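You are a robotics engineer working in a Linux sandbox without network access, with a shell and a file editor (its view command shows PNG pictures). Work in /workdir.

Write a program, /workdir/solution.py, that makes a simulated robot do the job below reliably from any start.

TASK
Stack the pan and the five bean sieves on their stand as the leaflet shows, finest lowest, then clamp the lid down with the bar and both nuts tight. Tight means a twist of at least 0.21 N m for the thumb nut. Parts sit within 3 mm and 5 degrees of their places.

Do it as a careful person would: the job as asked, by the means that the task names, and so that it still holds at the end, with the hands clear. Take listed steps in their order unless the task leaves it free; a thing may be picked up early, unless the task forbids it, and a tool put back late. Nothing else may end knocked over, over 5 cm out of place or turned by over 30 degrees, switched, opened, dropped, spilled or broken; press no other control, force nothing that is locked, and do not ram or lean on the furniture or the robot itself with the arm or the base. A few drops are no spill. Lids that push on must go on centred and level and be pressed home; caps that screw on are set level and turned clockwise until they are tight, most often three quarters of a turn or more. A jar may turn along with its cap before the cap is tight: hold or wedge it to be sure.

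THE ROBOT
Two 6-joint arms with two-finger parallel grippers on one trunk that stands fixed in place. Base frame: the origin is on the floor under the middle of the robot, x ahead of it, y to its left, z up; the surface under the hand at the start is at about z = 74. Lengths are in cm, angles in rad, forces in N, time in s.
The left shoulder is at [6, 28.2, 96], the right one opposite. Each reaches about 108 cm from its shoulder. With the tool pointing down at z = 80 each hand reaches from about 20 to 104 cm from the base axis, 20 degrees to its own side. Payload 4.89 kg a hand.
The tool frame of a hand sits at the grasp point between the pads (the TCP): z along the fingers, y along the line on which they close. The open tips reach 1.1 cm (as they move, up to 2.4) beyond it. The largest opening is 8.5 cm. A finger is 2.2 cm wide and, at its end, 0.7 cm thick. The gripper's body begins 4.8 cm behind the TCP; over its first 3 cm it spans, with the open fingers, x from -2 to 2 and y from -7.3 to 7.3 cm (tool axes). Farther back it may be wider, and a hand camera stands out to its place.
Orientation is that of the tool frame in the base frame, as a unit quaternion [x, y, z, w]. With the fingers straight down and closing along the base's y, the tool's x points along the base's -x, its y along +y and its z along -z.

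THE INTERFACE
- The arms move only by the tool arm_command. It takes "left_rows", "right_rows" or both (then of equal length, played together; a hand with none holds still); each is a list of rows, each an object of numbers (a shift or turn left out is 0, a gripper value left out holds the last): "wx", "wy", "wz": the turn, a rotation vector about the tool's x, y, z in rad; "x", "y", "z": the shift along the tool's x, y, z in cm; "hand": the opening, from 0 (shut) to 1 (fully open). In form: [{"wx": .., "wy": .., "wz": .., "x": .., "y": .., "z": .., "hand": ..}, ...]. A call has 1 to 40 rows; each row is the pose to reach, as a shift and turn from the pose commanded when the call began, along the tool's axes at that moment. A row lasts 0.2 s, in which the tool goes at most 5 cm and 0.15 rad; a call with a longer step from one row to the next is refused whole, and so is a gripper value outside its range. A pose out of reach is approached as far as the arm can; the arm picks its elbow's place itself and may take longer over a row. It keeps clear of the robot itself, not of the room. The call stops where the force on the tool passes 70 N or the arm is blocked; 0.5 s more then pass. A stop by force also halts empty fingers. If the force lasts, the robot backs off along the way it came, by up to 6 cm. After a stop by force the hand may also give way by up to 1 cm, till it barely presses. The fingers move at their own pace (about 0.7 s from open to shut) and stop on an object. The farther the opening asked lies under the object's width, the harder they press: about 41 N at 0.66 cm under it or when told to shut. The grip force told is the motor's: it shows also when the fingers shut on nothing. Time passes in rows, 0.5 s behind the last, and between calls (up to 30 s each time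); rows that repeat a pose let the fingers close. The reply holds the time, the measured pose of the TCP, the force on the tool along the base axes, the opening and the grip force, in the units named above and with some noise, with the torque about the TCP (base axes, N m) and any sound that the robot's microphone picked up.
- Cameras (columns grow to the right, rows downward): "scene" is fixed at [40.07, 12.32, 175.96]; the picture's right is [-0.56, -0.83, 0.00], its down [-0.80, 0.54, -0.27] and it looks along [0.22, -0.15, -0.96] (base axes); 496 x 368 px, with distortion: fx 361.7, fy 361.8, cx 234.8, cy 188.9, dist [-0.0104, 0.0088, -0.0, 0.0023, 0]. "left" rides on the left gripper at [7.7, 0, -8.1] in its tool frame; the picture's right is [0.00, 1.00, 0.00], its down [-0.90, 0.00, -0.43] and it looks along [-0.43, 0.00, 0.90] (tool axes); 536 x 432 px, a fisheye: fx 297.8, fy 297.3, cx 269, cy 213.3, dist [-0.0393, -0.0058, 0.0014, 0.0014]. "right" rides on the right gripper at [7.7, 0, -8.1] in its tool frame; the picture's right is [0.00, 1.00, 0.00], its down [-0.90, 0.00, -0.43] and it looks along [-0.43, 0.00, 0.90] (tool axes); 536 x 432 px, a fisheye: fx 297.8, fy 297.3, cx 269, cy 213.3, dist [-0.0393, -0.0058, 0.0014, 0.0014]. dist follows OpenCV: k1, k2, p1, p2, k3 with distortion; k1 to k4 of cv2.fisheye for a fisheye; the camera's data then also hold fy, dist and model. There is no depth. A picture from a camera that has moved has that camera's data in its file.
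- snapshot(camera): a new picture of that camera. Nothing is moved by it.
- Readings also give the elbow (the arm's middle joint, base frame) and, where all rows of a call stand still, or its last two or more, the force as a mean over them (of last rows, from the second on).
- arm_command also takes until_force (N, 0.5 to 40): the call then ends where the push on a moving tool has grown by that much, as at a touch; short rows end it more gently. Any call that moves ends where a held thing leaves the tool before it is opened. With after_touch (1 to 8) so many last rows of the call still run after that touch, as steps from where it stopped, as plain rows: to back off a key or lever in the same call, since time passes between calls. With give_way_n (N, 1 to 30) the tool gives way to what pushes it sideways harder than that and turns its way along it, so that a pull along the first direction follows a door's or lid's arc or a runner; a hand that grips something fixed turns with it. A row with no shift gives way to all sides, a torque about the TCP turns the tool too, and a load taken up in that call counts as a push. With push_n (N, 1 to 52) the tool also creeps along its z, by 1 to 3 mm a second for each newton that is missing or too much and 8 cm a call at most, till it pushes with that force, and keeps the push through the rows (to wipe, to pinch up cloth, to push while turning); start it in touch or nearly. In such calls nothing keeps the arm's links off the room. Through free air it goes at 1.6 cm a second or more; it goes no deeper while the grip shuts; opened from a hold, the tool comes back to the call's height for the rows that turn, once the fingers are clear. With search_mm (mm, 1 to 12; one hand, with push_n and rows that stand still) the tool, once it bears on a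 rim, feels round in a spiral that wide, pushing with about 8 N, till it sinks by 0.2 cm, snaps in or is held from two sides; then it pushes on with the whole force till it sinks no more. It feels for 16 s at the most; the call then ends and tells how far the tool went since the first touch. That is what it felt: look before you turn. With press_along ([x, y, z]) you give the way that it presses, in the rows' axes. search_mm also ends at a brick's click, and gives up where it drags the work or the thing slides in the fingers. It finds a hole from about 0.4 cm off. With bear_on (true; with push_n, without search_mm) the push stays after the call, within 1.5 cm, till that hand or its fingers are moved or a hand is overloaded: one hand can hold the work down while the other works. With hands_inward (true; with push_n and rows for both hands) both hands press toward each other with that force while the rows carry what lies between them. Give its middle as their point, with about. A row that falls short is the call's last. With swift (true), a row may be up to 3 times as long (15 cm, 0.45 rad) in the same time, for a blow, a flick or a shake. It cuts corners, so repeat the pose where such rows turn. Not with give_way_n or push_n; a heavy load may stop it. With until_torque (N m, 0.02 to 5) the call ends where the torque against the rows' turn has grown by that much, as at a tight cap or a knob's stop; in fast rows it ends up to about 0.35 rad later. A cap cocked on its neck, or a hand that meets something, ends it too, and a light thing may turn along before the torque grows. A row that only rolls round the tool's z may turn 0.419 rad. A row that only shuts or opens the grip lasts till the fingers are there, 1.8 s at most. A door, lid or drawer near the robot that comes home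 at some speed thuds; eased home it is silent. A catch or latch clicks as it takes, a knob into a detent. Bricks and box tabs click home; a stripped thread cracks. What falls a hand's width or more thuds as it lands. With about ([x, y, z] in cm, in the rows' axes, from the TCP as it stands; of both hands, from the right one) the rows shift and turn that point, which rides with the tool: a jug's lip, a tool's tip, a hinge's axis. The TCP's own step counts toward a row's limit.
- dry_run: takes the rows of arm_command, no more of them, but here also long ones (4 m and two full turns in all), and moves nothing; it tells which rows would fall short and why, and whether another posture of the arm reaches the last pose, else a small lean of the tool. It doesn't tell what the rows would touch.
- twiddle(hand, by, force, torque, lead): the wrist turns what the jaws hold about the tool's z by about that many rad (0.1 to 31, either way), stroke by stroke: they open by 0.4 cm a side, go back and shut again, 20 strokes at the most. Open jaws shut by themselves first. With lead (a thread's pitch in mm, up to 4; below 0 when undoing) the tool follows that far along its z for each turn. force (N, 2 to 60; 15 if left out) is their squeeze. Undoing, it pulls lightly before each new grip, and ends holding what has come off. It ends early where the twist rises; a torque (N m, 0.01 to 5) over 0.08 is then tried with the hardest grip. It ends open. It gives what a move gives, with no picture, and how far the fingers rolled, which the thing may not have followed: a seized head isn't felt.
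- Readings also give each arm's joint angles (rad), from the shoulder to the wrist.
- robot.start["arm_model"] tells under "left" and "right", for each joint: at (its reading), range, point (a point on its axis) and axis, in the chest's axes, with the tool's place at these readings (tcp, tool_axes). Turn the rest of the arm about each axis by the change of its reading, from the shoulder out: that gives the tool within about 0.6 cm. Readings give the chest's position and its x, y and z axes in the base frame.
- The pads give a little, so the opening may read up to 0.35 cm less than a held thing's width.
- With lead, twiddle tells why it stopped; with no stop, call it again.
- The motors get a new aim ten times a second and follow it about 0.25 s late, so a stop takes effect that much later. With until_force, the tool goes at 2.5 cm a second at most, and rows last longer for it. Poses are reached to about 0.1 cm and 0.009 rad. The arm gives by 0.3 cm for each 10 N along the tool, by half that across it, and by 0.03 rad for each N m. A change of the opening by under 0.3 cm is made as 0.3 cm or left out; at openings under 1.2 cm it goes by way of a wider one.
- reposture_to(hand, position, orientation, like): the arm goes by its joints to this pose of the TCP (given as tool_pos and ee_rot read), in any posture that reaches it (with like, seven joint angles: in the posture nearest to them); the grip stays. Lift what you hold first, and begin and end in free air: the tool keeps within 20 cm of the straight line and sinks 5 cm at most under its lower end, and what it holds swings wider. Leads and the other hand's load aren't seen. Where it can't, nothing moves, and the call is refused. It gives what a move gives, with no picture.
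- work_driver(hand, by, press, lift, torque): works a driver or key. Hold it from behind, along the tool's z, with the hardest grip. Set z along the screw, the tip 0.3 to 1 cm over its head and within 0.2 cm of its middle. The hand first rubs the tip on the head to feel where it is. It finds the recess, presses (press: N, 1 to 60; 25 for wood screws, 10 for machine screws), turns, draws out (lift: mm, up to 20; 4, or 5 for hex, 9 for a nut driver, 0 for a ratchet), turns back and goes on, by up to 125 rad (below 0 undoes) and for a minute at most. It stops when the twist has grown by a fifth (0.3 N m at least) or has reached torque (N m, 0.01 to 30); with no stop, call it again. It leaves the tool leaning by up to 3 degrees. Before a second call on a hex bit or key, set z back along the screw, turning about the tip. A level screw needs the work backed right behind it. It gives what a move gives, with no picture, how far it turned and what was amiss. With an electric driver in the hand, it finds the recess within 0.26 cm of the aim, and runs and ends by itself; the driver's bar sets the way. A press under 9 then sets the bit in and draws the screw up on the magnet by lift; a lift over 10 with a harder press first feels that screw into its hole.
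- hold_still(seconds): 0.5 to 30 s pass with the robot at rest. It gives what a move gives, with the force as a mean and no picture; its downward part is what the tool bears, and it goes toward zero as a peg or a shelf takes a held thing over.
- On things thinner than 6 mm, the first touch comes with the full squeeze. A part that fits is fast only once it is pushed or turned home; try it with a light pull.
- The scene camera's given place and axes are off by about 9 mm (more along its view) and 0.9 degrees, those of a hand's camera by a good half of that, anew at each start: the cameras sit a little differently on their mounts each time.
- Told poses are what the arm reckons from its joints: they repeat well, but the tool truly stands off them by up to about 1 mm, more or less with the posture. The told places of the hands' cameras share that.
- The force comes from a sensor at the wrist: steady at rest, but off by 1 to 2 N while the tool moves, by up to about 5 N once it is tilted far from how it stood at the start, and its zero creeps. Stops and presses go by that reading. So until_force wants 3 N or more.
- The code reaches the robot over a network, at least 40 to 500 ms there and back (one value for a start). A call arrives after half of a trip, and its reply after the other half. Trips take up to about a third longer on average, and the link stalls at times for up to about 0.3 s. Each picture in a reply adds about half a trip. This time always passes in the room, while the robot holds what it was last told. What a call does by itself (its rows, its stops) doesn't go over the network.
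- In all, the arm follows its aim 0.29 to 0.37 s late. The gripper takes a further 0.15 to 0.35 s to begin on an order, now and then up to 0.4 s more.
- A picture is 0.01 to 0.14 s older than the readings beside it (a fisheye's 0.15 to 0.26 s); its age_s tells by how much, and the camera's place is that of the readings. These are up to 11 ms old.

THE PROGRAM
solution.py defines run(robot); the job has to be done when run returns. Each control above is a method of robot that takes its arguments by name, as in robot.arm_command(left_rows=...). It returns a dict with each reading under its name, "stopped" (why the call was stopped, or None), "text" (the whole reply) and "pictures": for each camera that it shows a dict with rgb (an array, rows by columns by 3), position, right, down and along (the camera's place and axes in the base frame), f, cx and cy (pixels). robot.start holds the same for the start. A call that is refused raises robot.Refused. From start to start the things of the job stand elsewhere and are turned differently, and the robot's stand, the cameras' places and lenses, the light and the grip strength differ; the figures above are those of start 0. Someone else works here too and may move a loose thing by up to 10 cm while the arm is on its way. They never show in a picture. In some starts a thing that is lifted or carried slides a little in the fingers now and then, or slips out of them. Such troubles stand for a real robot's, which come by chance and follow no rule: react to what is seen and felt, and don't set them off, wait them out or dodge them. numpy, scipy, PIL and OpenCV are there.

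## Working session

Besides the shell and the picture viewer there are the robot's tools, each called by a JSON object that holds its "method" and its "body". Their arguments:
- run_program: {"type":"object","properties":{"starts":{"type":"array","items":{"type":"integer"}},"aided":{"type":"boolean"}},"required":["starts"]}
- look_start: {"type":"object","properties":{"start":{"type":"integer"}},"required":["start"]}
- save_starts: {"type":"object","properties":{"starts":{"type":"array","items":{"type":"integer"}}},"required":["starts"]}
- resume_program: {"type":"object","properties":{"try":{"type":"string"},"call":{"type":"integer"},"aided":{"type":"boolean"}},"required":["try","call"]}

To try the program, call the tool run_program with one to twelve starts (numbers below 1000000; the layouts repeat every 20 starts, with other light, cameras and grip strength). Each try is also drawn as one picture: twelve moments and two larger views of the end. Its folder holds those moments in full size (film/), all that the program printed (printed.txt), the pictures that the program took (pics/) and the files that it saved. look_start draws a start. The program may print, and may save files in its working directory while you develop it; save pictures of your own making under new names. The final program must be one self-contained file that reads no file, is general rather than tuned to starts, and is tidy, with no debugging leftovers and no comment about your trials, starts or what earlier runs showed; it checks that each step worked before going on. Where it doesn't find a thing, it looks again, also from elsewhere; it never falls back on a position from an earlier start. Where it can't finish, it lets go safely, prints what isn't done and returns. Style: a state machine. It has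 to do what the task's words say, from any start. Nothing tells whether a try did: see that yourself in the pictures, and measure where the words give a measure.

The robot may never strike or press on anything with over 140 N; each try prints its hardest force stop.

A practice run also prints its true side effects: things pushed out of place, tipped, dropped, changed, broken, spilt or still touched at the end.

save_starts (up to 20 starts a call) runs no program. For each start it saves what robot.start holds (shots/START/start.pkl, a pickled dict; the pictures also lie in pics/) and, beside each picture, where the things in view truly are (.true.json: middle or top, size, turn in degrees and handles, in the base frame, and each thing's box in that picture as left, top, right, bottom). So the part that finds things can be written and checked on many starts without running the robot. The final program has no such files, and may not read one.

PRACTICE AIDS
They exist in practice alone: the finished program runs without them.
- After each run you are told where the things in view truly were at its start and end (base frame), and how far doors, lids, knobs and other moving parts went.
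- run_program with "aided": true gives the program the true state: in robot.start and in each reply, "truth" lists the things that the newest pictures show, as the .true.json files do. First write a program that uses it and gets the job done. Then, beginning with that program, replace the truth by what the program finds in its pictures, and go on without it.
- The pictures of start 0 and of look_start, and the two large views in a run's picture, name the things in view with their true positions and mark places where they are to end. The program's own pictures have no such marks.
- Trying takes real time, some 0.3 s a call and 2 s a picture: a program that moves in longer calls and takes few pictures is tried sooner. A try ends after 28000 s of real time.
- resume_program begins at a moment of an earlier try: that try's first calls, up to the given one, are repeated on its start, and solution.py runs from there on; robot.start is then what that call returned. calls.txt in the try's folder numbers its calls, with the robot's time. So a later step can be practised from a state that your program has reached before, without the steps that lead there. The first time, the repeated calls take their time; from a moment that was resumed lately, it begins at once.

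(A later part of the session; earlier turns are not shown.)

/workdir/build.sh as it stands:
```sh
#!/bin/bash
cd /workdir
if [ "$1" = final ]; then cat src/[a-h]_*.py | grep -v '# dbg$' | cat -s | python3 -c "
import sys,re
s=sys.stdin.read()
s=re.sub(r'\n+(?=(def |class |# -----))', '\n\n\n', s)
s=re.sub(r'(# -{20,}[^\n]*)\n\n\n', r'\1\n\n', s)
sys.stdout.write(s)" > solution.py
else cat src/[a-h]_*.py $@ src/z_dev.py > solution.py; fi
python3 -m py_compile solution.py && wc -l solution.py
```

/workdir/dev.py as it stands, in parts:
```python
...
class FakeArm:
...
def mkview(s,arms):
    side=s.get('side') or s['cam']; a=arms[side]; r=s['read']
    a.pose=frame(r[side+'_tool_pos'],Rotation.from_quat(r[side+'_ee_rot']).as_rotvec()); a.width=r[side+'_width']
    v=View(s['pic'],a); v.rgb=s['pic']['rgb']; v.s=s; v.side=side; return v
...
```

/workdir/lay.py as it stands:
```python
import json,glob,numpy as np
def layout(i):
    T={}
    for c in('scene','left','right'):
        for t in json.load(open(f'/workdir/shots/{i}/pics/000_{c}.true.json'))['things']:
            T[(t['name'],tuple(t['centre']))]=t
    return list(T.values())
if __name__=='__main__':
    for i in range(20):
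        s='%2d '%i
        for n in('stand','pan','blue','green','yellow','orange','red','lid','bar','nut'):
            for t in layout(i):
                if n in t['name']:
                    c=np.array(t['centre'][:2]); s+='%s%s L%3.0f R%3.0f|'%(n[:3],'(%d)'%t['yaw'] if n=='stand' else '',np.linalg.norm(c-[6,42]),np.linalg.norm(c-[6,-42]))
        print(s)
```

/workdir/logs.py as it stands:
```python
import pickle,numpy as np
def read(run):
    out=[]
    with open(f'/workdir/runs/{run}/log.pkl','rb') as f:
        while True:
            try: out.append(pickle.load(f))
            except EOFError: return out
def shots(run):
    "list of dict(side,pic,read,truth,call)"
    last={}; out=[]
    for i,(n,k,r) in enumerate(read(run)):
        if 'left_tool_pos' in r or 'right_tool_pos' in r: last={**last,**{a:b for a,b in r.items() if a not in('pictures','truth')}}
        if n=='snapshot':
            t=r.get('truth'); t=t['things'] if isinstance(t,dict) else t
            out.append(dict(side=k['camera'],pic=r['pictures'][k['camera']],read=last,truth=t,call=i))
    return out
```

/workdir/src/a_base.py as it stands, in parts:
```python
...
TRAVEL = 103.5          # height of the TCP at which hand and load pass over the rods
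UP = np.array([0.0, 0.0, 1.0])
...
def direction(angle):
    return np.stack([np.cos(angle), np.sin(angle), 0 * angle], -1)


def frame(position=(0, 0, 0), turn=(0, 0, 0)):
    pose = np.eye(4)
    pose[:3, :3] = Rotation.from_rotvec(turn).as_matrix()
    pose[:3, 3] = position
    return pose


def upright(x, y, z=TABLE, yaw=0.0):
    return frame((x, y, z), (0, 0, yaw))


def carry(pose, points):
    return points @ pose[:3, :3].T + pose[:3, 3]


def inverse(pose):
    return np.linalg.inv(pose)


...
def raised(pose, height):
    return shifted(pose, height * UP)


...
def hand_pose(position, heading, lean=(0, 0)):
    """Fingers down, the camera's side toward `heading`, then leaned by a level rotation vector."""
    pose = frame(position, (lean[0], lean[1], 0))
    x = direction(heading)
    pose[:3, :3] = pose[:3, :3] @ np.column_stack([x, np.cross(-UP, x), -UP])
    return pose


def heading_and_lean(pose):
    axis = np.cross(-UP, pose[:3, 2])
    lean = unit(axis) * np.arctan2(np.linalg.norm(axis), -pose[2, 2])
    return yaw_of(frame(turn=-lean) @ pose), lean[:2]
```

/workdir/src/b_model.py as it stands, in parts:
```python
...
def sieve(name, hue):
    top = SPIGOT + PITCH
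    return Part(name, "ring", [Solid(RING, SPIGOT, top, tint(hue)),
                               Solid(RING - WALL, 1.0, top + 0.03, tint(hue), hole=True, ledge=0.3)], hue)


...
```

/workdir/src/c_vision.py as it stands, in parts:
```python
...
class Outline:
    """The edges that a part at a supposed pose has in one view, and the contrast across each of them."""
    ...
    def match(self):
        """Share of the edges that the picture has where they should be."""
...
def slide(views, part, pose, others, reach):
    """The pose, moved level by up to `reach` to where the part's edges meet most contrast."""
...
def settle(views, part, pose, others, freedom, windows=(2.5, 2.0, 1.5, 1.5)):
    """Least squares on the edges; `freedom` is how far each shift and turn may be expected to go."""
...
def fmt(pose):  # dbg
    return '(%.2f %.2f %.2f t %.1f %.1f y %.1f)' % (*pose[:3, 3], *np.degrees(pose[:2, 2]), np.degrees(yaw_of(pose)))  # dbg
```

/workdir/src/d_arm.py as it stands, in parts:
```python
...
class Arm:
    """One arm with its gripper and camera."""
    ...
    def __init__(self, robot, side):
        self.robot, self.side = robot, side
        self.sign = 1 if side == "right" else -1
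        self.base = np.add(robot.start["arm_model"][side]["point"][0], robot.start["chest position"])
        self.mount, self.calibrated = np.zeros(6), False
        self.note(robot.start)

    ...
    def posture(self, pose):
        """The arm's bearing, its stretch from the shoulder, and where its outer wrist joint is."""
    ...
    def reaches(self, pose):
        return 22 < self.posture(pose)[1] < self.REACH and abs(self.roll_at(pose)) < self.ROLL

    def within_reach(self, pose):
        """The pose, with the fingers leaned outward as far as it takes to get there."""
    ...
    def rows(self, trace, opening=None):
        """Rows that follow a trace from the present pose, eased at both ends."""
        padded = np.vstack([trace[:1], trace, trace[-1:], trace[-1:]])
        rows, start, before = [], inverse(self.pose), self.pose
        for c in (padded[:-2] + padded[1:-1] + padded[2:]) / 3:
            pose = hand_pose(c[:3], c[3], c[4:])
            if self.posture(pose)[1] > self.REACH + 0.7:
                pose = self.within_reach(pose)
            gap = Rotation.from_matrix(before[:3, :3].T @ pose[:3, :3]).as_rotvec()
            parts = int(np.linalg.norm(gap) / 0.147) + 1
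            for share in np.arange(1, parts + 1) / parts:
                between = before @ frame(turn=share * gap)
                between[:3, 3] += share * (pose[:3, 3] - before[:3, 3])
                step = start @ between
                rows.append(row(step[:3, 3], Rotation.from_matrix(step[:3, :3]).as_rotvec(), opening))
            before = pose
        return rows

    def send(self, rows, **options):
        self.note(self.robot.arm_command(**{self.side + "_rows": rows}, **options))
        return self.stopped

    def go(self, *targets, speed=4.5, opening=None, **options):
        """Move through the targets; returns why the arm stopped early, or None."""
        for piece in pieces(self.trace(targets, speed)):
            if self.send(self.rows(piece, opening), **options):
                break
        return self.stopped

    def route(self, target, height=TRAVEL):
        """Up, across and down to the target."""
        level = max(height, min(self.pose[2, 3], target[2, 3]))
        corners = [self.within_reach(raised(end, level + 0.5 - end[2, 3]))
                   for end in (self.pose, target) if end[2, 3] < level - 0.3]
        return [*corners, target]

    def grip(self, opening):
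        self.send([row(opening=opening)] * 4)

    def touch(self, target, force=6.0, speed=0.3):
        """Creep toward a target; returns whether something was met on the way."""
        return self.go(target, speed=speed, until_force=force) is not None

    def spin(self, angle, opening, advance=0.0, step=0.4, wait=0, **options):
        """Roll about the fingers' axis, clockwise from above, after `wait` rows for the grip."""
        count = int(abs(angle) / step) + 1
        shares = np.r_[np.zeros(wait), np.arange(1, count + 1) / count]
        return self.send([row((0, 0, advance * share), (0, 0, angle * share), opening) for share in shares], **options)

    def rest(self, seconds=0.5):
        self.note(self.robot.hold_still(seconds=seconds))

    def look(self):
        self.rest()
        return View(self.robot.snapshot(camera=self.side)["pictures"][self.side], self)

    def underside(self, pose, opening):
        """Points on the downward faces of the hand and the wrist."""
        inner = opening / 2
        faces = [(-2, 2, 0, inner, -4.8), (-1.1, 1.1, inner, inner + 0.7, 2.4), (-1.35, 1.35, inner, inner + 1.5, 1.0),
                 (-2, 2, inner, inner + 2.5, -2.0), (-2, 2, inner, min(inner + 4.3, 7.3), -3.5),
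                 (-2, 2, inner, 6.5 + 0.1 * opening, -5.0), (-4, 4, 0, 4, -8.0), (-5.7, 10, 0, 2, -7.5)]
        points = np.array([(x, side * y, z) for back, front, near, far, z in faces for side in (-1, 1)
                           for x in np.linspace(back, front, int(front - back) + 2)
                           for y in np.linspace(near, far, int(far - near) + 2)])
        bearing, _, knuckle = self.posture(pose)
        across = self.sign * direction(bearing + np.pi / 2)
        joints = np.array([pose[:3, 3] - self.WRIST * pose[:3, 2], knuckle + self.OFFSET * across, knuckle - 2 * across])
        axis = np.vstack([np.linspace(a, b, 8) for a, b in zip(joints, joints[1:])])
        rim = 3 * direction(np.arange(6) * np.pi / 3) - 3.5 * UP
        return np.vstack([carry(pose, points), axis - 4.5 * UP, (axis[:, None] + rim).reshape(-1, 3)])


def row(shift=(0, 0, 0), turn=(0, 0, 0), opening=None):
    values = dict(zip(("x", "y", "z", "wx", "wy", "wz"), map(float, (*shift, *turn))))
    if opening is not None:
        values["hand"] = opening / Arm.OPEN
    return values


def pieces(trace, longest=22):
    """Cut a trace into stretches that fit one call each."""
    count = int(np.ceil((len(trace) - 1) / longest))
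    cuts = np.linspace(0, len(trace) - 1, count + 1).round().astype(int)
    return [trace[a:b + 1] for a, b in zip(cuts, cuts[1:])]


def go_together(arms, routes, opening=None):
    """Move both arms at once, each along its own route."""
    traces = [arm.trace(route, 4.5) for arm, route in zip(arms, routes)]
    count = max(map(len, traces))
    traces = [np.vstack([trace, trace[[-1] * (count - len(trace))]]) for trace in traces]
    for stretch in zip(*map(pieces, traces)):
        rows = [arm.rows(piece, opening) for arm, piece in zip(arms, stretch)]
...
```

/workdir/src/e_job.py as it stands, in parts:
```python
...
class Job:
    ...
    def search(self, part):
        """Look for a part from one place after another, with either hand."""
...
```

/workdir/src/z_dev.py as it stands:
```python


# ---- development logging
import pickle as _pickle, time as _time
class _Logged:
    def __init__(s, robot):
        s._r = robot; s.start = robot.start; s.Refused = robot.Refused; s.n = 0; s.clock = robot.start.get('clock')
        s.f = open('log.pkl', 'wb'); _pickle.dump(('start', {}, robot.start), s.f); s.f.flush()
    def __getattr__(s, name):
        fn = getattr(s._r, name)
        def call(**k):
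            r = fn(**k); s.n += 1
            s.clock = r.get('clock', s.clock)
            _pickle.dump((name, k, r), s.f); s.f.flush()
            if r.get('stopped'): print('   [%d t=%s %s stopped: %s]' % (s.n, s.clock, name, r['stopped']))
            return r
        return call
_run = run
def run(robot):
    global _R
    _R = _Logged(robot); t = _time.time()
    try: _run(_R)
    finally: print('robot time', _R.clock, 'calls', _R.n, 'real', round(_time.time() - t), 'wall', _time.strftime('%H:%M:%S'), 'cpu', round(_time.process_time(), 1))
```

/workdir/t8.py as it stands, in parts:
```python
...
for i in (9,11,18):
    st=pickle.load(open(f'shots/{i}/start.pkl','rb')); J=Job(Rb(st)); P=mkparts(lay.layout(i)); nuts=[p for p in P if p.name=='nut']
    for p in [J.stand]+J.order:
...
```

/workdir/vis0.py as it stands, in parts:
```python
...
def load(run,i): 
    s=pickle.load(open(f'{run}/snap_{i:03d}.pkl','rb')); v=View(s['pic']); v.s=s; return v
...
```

```bash
cd /workdir && grep -h "in hand.*nut" runs/008_start*/printed.txt | cut -c1-90 | awk 'NR%4==0'; cat > t9.py <<'E'
from dev import *
import re
def views(run):
    txt=open(f'runs/{run}/printed.txt').read(); arms={s:FakeArm(s) for s in('left','right')}
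    for s in arms:
        m=re.search(r'mount %s \[([^\]]*)\]'%s,txt); arms[s].mount=np.array(m.group(1).split(),float); arms[s].calibrated=True
    return {s['call']:mkview(s,arms) for s in shots(run)}
def truth(v,name):
    return [t for t in v.s['truth'] if name in t['name']]
if __name__=='__main__':
    L=read('008_start0')
    for i in (218,221,223,225,243,246,249,250): print(i,L[i][0],L[i][2].get('right_mean force'),L[i][2].get('right_wrist_force'))
    V=views('008_start3'); p=sieve('green',124)
    h=inverse(V[98].hand)@upright(60.31,-39.48,V[98].hand[2,3]-3.98)
    for c in (98,101,104):
        v=V[c]
        for sink in (0,.2,.4,.5,.6,.7,.8,1.0):
            pose=slide([v],p,v.hand@frame((0,0,sink))@h,(),0.4); pose=settle([v],p,pose,(),(.3,.3,.02,.003,.003,0))
            l=settle([v],p,pose,(),(.5,.5,.5,.1,.1,0))
            print(c,sink,fmt(inverse(v.hand)@pose),'%.2f'%Outline(v,p,pose).match(),fmt(inverse(v.hand)@l),'%.2f'%Outline(v,p,l).match())
E
python3 t9.py
```

```text
      in hand first nut (-0.12 -0.06 2.82 t -0.0 0.1 y -164.7) 0.90 | loose (-0.12 -0.07 2
      in hand second nut (-0.07 -0.04 2.82 t 0.0 -0.1 y -164.9) 0.92 | loose (-0.09 -0.05 
      in hand first nut (-0.10 0.17 2.84 t 0.0 0.0 y -164.9) 0.91 | loose (-0.12 0.17 2.86
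      in hand second nut (-0.24 0.16 2.80 t 0.0 -0.0 y -179.7) 0.92 | loose (-0.26 0.16 2.
      in hand first nut (-0.08 0.07 2.82 t 0.2 -0.2 y -179.9) 0.87 | loose (-0.07 0.08 2.8
      in hand second nut (-0.07 -0.02 2.75 t -0.2 0.1 y 179.9) 0.94 | loose (-0.05 -0.02 2
      in hand first nut (-0.06 -0.01 2.83 t 0.2 0.3 y -179.9) 0.90 | loose (-0.05 -0.00 2.
      in hand second nut (-0.01 -0.03 2.84 t -0.2 0.1 y -179.7) 0.89 | loose (-0.02 -0.04 
218 snapshot None None
221 arm_command [-0.21, -0.21, 0.78] [-0.2, -0.5, 0.3]
223 snapshot None None
225 arm_command None [-0.2, -0.1, -2.0]
243 snapshot None None
246 arm_command [-0.03, -0.57, 0.15] [0.1, -0.6, 0.2]
249 arm_command None [-0.3, -0.5, -0.7]
250 arm_command None [-0.2, -0.5, -0.6]
98 0 (-0.05 -5.16 3.99 t 0.1 -0.1 y -135.0) 0.84 (-0.08 -5.18 3.98 t 0.3 0.3 y -135.0) 0.83
98 0.2 (-0.09 -5.31 4.19 t 0.0 -0.1 y -135.0) 0.67 (-0.08 -5.22 4.03 t 0.2 0.5 y -135.0) 0.84
98 0.4 (-0.15 -5.52 4.39 t 0.0 -0.1 y -135.0) 0.52 (-0.11 -5.33 4.15 t 0.2 0.9 y -135.0) 0.78
98 0.5 (-0.20 -5.64 4.49 t 0.0 -0.1 y -135.0) 0.43 (-0.21 -5.50 4.30 t 1.0 0.7 y -135.0) 0.60
98 0.6 (-0.19 -5.65 4.59 t 0.0 -0.1 y -135.0) 0.39 (-0.18 -5.52 4.35 t 0.5 1.2 y -135.0) 0.63
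98 0.7 (-0.19 -5.65 4.69 t 0.0 -0.1 y -135.0) 0.35 (-0.15 -5.54 4.40 t -0.0 1.5 y -135.0) 0.60
98 0.8 (-0.19 -5.64 4.79 t 0.0 -0.1 y -135.0) 0.33 (-0.14 -5.56 4.49 t -0.4 1.3 y -135.0) 0.58
98 1.0 (-0.21 -5.62 4.99 t 0.0 -0.1 y -135.0) 0.25 (-0.21 -5.63 4.91 t 0.3 0.1 y -135.0) 0.26
101 0 (0.19 -4.79 3.99 t 0.0 -0.1 y -135.0) 0.54 (0.07 -5.11 4.46 t 0.6 -0.6 y -135.0) 0.93
101 0.2 (0.15 -4.91 4.19 t 0.0 -0.1 y -135.0) 0.63 (0.06 -5.16 4.53 t 0.5 -0.4 y -135.0) 0.94
101 0.4 (0.11 -5.06 4.39 t 0.1 -0.1 y -135.0) 0.89 (0.06 -5.17 4.55 t 0.5 -0.3 y -135.0) 0.94
101 0.5 (0.09 -5.13 4.49 t 0.1 -0.1 y -135.0) 0.94 (0.06 -5.18 4.56 t 0.4 -0.2 y -135.0) 0.94
101 0.6 (0.08 -5.19 4.59 t 0.1 -0.1 y -135.0) 0.94 (0.06 -5.19 4.58 t 0.4 -0.2 y -135.0) 0.95
101 0.7 (0.07 -5.25 4.69 t 0.0 -0.1 y -135.0) 0.93 (0.06 -5.20 4.59 t 0.4 -0.1 y -135.0) 0.95
101 0.8 (0.05 -5.32 4.79 t 0.0 -0.1 y -135.0) 0.83 (0.06 -5.21 4.60 t 0.3 -0.0 y -135.0) 0.94
101 1.0 (0.00 -5.49 4.99 t 0.0 -0.1 y -135.0) 0.60 (0.05 -5.26 4.68 t 0.2 0.3 y -135.0) 0.93
104 0 (0.20 -4.79 3.99 t 0.0 -0.1 y -135.0) 0.54 (0.08 -5.10 4.42 t 0.4 -0.5 y -135.0) 0.93
104 0.2 (0.15 -4.93 4.19 t 0.0 -0.1 y -135.0) 0.63 (0.06 -5.17 4.52 t 0.4 -0.3 y -135.0) 0.94
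104 0.4 (0.10 -5.09 4.39 t 0.1 -0.1 y -135.0) 0.88 (0.06 -5.19 4.54 t 0.3 -0.2 y -135.0) 0.93
104 0.5 (0.08 -5.16 4.49 t 0.1 -0.1 y -135.0) 0.94 (0.06 -5.19 4.55 t 0.3 -0.1 y -135.0) 0.94
104 0.6 (0.07 -5.21 4.59 t 0.0 -0.1 y -135.0) 0.95 (0.06 -5.20 4.56 t 0.2 -0.1 y -135.0) 0.93
104 0.7 (0.06 -5.28 4.69 t 0.0 -0.1 y -135.0) 0.87 (0.06 -5.22 4.58 t 0.2 -0.0 y -135.0) 0.94
104 0.8 (0.04 -5.35 4.79 t 0.0 -0.1 y -135.0) 0.77 (0.06 -5.24 4.61 t 0.1 0.1 y -135.0) 0.95
104 1.0 (0.00 -5.50 4.99 t 0.0 -0.1 y -135.0) 0.61 (0.04 -5.29 4.67 t 0.1 0.3 y -135.0) 0.88
```

```bash
cd /workdir && python3 - <<'E'
import lay,numpy as np
for i in range(20):
    T=lay.layout(i); s='%2d '%i
    parts=[t for t in T if any(k in t['name'] for k in('sieve lid','pan','blue','green','yellow','orange','red s','clamp bar','thumb'))]
    for t in T:
        if 'leaflet' in t['name']: s+='leaflet %s size %s yaw %s tilt %s z %s|'%(t['centre'],t['size'],t['yaw'],t.get('tilt'),t.get('foot_top_z')); L=t
    s+=' maxx %.1f miny %.1f maxy %.1f'%(max(t['centre'][0] for t in parts if abs(t['centre'][1]-L['centre'][1])<25),min(t['centre'][1] for t in parts),max(t['centre'][1] for t in parts))
    ck=[t for t in T if 'cork' in t['name']]
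    if ck: s+=' corkgap %.1f'%min(np.hypot(*(np.subtract(c['centre'],t['centre'])[:2]))-1.65-t['size'][0]/2 for c in ck for t in parts if 'bar' not in t['name'])
    s+=' '+str(sorted({t['name'] for t in T}-{t['name'] for t in parts}-{'sieve leaflet','sieve stand','cork stopper'}))
    print(s)
E
```

```text
Traceback (most recent call last):
  File "<stdin>", line 7, in <module>
  File "<stdin>", line 7, in <genexpr>
NameError: name 'L' is not defined
```

```bash
cd /workdir && python3 - <<'E'
import lay,numpy as np
for i in range(20):
    T=lay.layout(i); s='%2d '%i
    parts=[t for t in T if any(k in t['name'] for k in('sieve lid','pan','blue','green','yellow','orange','red s','clamp bar','thumb'))]
    for t in T:
        if 'leaflet' in t['name']: s+='leaflet %s size %s yaw %s tilt %s z %s|'%(t['centre'],t['size'],t['yaw'],t.get('tilt'),t.get('foot_top_z'))
    s+=' maxx %.1f miny %.1f maxy %.1f'%(max(t['centre'][0] for t in parts),min(t['centre'][1] for t in parts),max(t['centre'][1] for t in parts))
    ck=[t for t in T if 'cork' in t['name']]
    if ck: s+=' corkgap %.1f'%min(np.hypot(*(np.subtract(c['centre'],t['centre'])[:2]))-1.65-t['size'][0]/2 for c in ck for t in parts if 'bar' not in t['name'])
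    s+=' '+str(sorted({t['name'] for t in T}-{t['name'] for t in parts}-{'sieve leaflet','sieve stand','cork stopper'}))
    print(s)
from dev import *
ims=[]
for i in range(20):
    st=pickle.load(open(f'shots/{i}/start.pkl','rb')); pic=st['pictures']['scene']
    # top-down map at table height
    xs=np.arange(125,15,-0.4); ys=np.arange(60,-95,-0.4); Y,X=np.meshgrid(ys,xs); P=np.stack([X,Y,0*X+74],-1)-pic['position']
    q=np.stack([P@np.array(pic[k]) for k in('right','down','along')],-1); u=q[...,:2]/q[...,2:]*pic['f']+[pic['cx'],pic['cy']]
    im=cv2.remap(pic['rgb'][...,::-1].copy(),u[...,0].astype('f'),u[...,1].astype('f'),cv2.INTER_LINEAR)
    for y in(-60,-70,-80): cv2.line(im,(int((60-y)/.4),250),(int((60-y)/.4),275),(0,0,255),1)
    for x in(90,100): cv2.line(im,(0,int((125-x)/.4)),(25,int((125-x)/.4)),(0,0,255),1)
    cv2.putText(im,str(i),(5,268),0,.7,(255,0,255),2); ims.append(im)
cv2.imwrite('v/a.png',np.vstack([np.hstack(ims[i:i+4]) for i in range(0,20,4)]))
E
```

```text
 0  maxx 85.7 miny -45.9 maxy 20.8 corkgap 4.3 []
 1  maxx 86.2 miny -33.2 maxy 19.4 corkgap 4.1 []
 2  maxx 79.7 miny -41.1 maxy 23.8 corkgap 5.5 []
 3  maxx 78.5 miny -39.4 maxy 24.9 corkgap 3.5 []
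 4  maxx 78.5 miny -41.4 maxy 24.1 corkgap 4.4 []
 5  maxx 85.4 miny -46.4 maxy 20.6 corkgap 4.3 []
 6  maxx 83.5 miny -38.9 maxy 25.0 corkgap 3.0 []
 7  maxx 73.8 miny -56.5 maxy 9.1 corkgap 4.9 []
 8  maxx 80.3 miny -57.4 maxy 10.1 corkgap 4.7 []
 9  maxx 83.5 miny -37.7 maxy 22.0 corkgap 6.2 []
10  maxx 84.2 miny -42.8 maxy 14.4 corkgap 7.6 []
11  maxx 73.3 miny -57.5 maxy 8.9 corkgap 4.2 []
12  maxx 76.6 miny -43.5 maxy 20.4 corkgap 4.4 ['black loupe']
13  maxx 84.1 miny -42.9 maxy 29.3 corkgap 4.5 []
14  maxx 73.5 miny -44.6 maxy 18.5 corkgap 4.6 []
15  maxx 92.7 miny -35.3 maxy 20.0 corkgap 8.4 []
16  maxx 92.6 miny -53.3 maxy 16.1 corkgap 6.6 []
17  maxx 81.2 miny -40.5 maxy 19.6 corkgap 3.6 []
18  maxx 73.0 miny -40.6 maxy 17.4 corkgap 5.8 []
19  maxx 78.5 miny -43.9 maxy 25.4 corkgap 3.8 []
```

View /workdir/v/a.png

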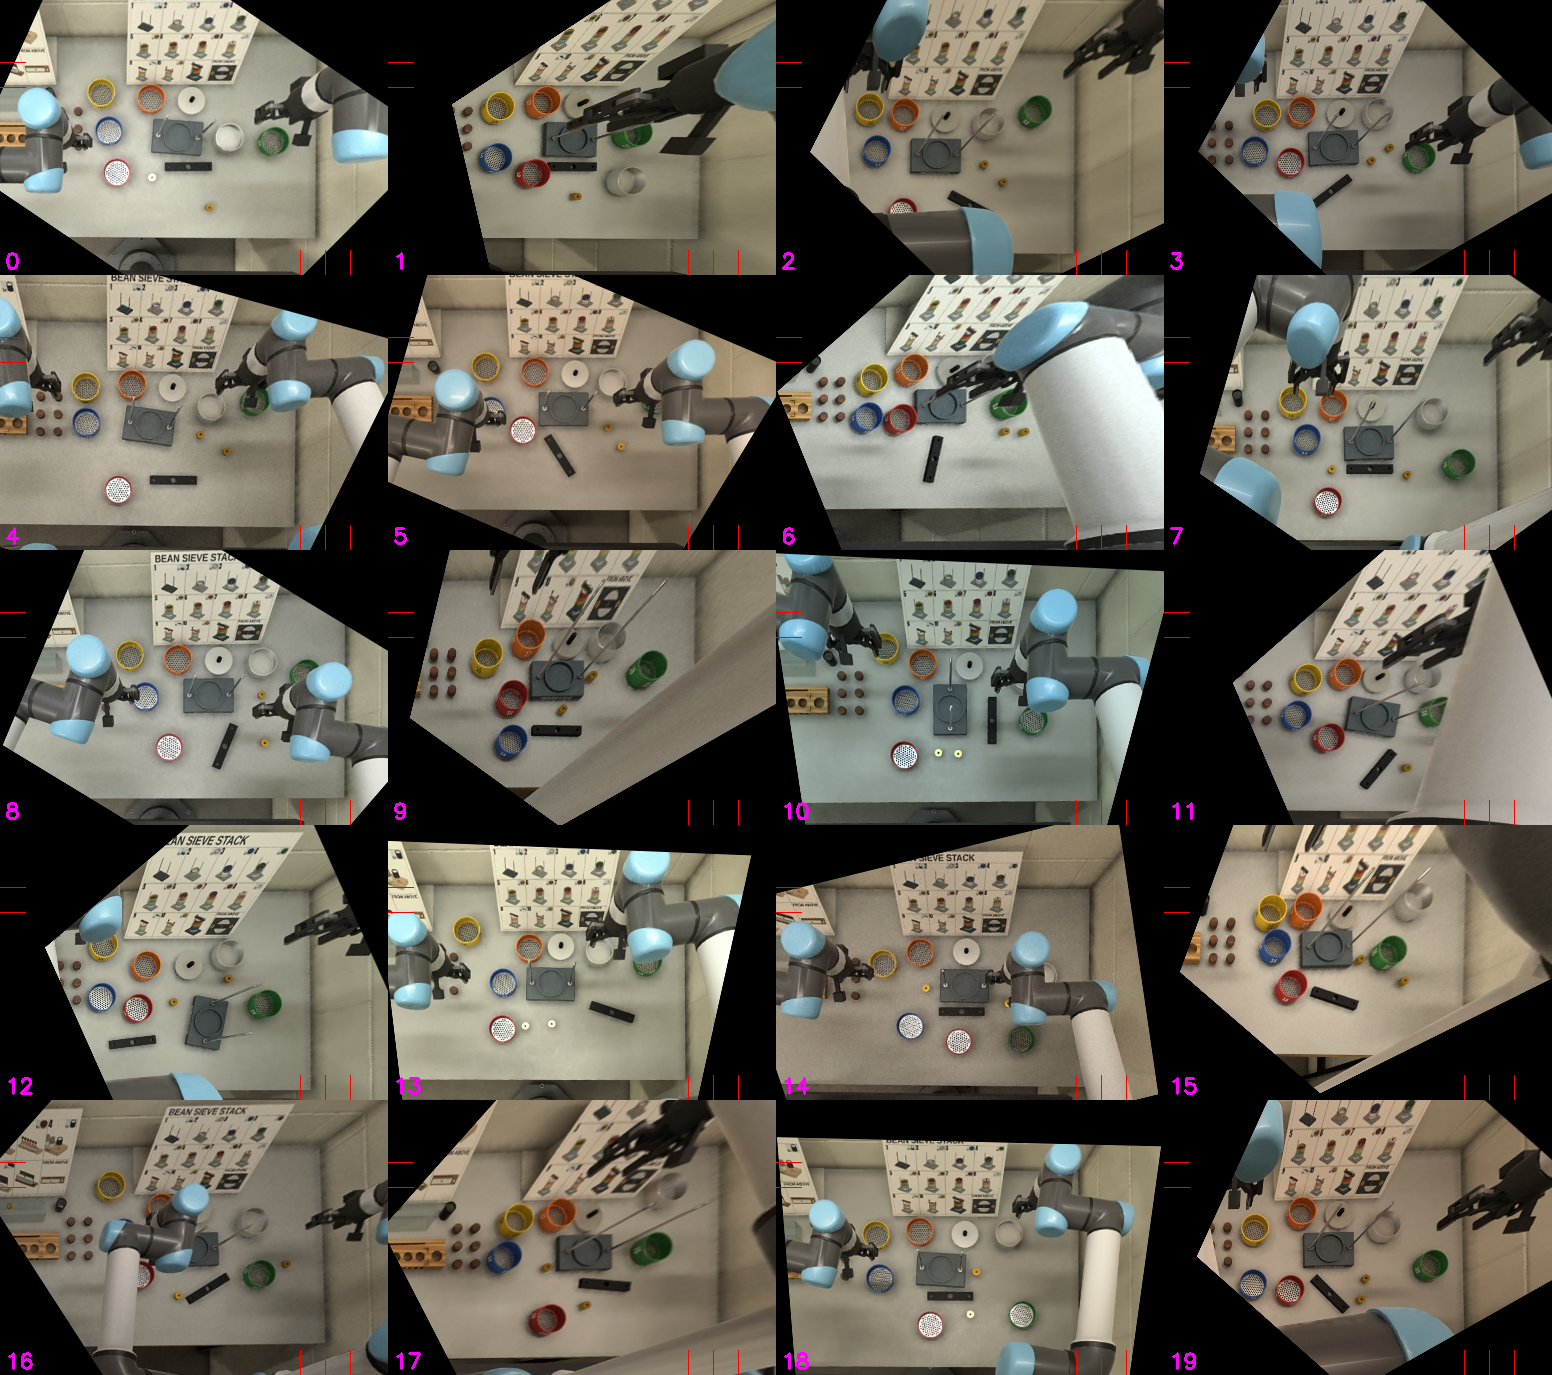

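```bash
cd /workdir && cat > src/t_dry.py <<'E'

def run(robot):
    for side in ('right',):
        arm = Arm(robot, side)
        for x, y, z in ((37, -37, 76.8), (34, -37, 76.8), (31, -37, 76.8), (28, -37, 76.8), (34, -25, 76.8), (30, -25, 76.8), (30, -50, 76.8), (30, -15, 76.8), (30, 0, 76.8), (34, -37, 86), (31, -37, 96)):
            rows = []
            for t in (hand_pose((x, y, 104), np.pi), hand_pose((x, y, z), np.pi)):
                step = inverse(arm.pose) @ t
                rows.append(row(step[:3, 3], Rotation.from_matrix(step[:3, :3]).as_rotvec()))
            r = robot.dry_run(**{side + '_rows': rows})
            print(x, y, z, '%.1f' % arm.posture(t)[1], r['text'][:300])
E
./build.sh src/t_dry.py
```

```text
1332 solution.py
```

{"method": "run_program", "body": {"starts": [11], "aided": true}}

```text
start 11: the program ran to its end; ended at 1 s after 11 calls; force stops 0; side effects: none; picture: runs/011_start11/film.png
truly, at the start (base frame, cm): sieve stand middle [57.2, -22.3, 85.1], turned -99.0 degrees; silver catch pan middle [72.5, -41.3, 75.8], turned 81.0 degrees; blue sieve middle [57.0, 8.9, 75.8], turned -95.0 degrees; green sieve middle [59.1, -47.4, 75.8], turned -85.0 degrees; yellow sieve middle [71.0, 5.2, 75.8], turned -97.0 degrees; orange sieve middle [73.3, -10.1, 75.8], turned -90.0 degrees; red sieve middle [48.4, -4.1, 75.8], turned -92.0 degrees; sieve lid middle [72.6, -24.0, 75.7], turned 85.0 degrees; black clamp bar middle [36.6, -25.8, 74.6], turned -39.0 degrees; thumb nut middle [37.2, -36.9, 74.8], turned -106.0 degrees; thumb nut middle [65.0, -57.5, 74.8], turned 87.0 degrees; cork stopper middle [55.5, 20.0, 75.1], turned 90.0 degrees; cork stopper middle [62.3, 20.0, 75.1], turned 90.0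 degrees; cork stopper middle [69.1, 20.0, 75.1], turned 90.0 degrees; cork stopper middle [55.5, 26.8, 75.1], turned 90.0 degrees; cork stopper middle [62.3, 26.8, 75.1], turned 90.0 degrees
truly, at the end (base frame, cm): sieve stand middle [57.2, -22.3, 85.1], turned -99.0 degrees; silver catch pan middle [72.5, -41.3, 75.8], turned 81.0 degrees; blue sieve middle [57.0, 8.9, 75.8], turned -95.0 degrees; green sieve middle [59.1, -47.4, 75.8], turned -85.0 degrees; yellow sieve middle [71.0, 5.2, 75.8], turned -97.0 degrees; orange sieve middle [73.3, -10.1, 75.8], turned -90.0 degrees; red sieve middle [48.4, -4.1, 75.8], turned -92.0 degrees; sieve lid middle [72.6, -24.0, 75.7], turned 85.0 degrees; black clamp bar middle [36.6, -25.8, 74.6], turned -39.0 degrees; thumb nut middle [37.2, -36.9, 74.8], turned -106.0 degrees; thumb nut middle [65.0, -57.5, 74.8], turned 87.0 degrees; cork stopper middle [55.5, 20.0, 75.1], turned 90.0 degrees; cork stopper middle [62.3, 20.0, 75.1], turned 90.0 degrees; cork stopper middle [69.1, 20.0, 75.1], turned 90.0 degrees; cork stopper middle [55.5, 26.8, 75.1], turned 90.0 degrees; cork stopper middle [62.3, 26.8, 75.1], turned 90.0 degrees
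37 -37 76.8 18.9 every row is in reach
34 -37 76.8 15.7 every row is in reach
31 -37 76.8 12.5 right hand would fall short: row 2 (row 2: the arm would meet the robot's body; short by 5.0 cm and 0.0 rad; no clear posture reaches the last pose from here; it does with the tool turned by [-0.192, 0.192, 0.0] rad about the base axes)
28 -37 76.8 9.4 right hand would fall short: row 2 (row 2: the arm would meet the robot's body; short by 8.2 cm and 0.0 rad; another posture of the arm reaches the last pose)
34 -25 76.8 20.4 every row is in reach
30 -25 76.8 16.8 every row is in reach
30 -50 76.8 12.3 right hand would fall short: row 2 (row 2: the arm would meet the robot's body; short by 5.2 cm and 0.0 rad; no clear posture reaches the last pose from here; it does with the tool turned by [-0.262, 0.0, 0.0] rad about the base axes)
30 -15 76.8 23.9 every row is in reach
30 0 76.8 36.7 every row is in reach
34 -37 86 20.6 every row is in reach
31 -37 96 26.8 every row is in reach
robot time 0.0 calls 11 real 3 wall 19:50:12 cpu 0.3
```

```bash
cd /workdir && cp -r src src_v1 && python3 - <<'E'
import re
# ---- arm
s=open('src/d_arm.py').read()
s=s.replace("return 22 < self.posture(pose)[1] < self.REACH","return 16 < self.posture(pose)[1] < self.REACH")
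a=s.index("    def route("); b=s.index("    def rest(")
s=s[:a]+'''    def route(self, target, height=TRAVEL):
        """Up, across and down to the target."""
        level = max(height, min(self.pose[2, 3], target[2, 3]))
        corners = [self.within_reach(raised(end, level - end[2, 3])) for end in (self.pose, target) if end[2, 3] < level - 0.3]
        return [*corners, target]

    def grip(self, opening):
        self.send([row(opening=opening)] * 2)

    def touch(self, target, force=6.0, speed=0.3):
        """Creep toward a target; returns whether something was met on the way."""
        return self.go(target, speed=speed, until_force=force) is not None

    def spin(self, angle, opening, advance=0.0, step=0.4, centre=None, **options):
        """Set the grip, go to `centre` if given, and roll about the fingers' axis, clockwise from above."""
        start = np.eye(4) if centre is None else inverse(self.pose) @ hand_pose(centre, heading_and_lean(self.pose)[0])
        shares = np.linspace(0, 1, int(abs(angle) / step) + 2)
        rows = [row(start @ frame(advance * share * UP, angle * share * UP), opening) for share in shares]
        return self.send([row(opening=opening), *rows], **options)

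'''+s[b:]
s=s.replace('''                step = start @ between
                rows.append(row(step[:3, 3], Rotation.from_matrix(step[:3, :3]).as_rotvec(), opening))
''','''                rows.append(row(start @ between, opening))
''')
a=s.index("    def underside("); b=s.index("def pieces(")
s=s[:a]+'''    def underside(self, pose, opening):
        """Points on the downward faces of the hand and the wrist."""
        inner, tip = opening / 2, fingertip(opening)
        faces = [(-2, 2, 0, inner, -4.8), (-1.1, 1.1, inner, inner + 0.7, tip), (-1.35, 1.35, inner, inner + 1.5, tip - 1.4),
                 (-2, 2, inner, inner + 2.5, -2.0), (-2, 2, inner, min(inner + 4.3, 7.3), -3.5),
                 (-2, 2, inner, 6.5 + 0.1 * opening, -5.0), (-5.7, 10, 0, 2, -7.5)]
        points = np.array([(x, side * y, z) for back, front, near, far, z in faces for side in (-1, 1)
                           for x in np.linspace(back, front, int(front - back) + 2)
                           for y in np.linspace(near, far, int(far - near) + 2)])
        around = direction(np.arange(24) * np.pi / 12)
        flange = np.vstack([4.6 * around - height * UP for height in (8, 13, 18)])
        bearing, _, knuckle = self.posture(pose)
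        across = self.sign * direction(bearing + np.pi / 2)
        joints = np.array([pose[:3, 3] - self.WRIST * pose[:3, 2], knuckle + self.OFFSET * across, knuckle - 2 * across])
        axis = np.vstack([np.linspace(a, b, 8) for a, b in zip(joints, joints[1:])])
        rim = 3 * around[::4] - 3.5 * UP
        return np.vstack([carry(pose, points), carry(pose, flange), axis - 4.5 * UP, (axis[:, None] + rim).reshape(-1, 3)])

    def right_edge(self, pose):
        """How far to the right the hand or the wrist comes."""
        return min(pose[1, 3] - 10, self.posture(pose)[2][1] - 6)


def fingertip(opening):
    """How far the fingers reach beyond the TCP."""
    return 2.4 - 1.3 * (opening / Arm.OPEN) ** 2.3


def row(step=np.eye(4), opening=None):
    turn = Rotation.from_matrix(step[:3, :3]).as_rotvec()
    values = dict(zip(("x", "y", "z", "wx", "wy", "wz"), map(float, (*step[:3, 3], *turn))))
    if opening is not None:
        values["hand"] = opening / Arm.OPEN
    return values


'''+s[b:]
open('src/d_arm.py','w').write(s)
E
grep -n "spin\|row(" src/d_arm.py
```

```text
82:                rows.append(row(start @ between, opening))
104:        self.send([row(opening=opening)] * 2)
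110:    def spin(self, angle, opening, advance=0.0, step=0.4, centre=None, **options):
114:        rows = [row(start @ frame(advance * share * UP, angle * share * UP), opening) for share in shares]
115:        return self.send([row(opening=opening), *rows], **options)
152:def row(step=np.eye(4), opening=None):
```

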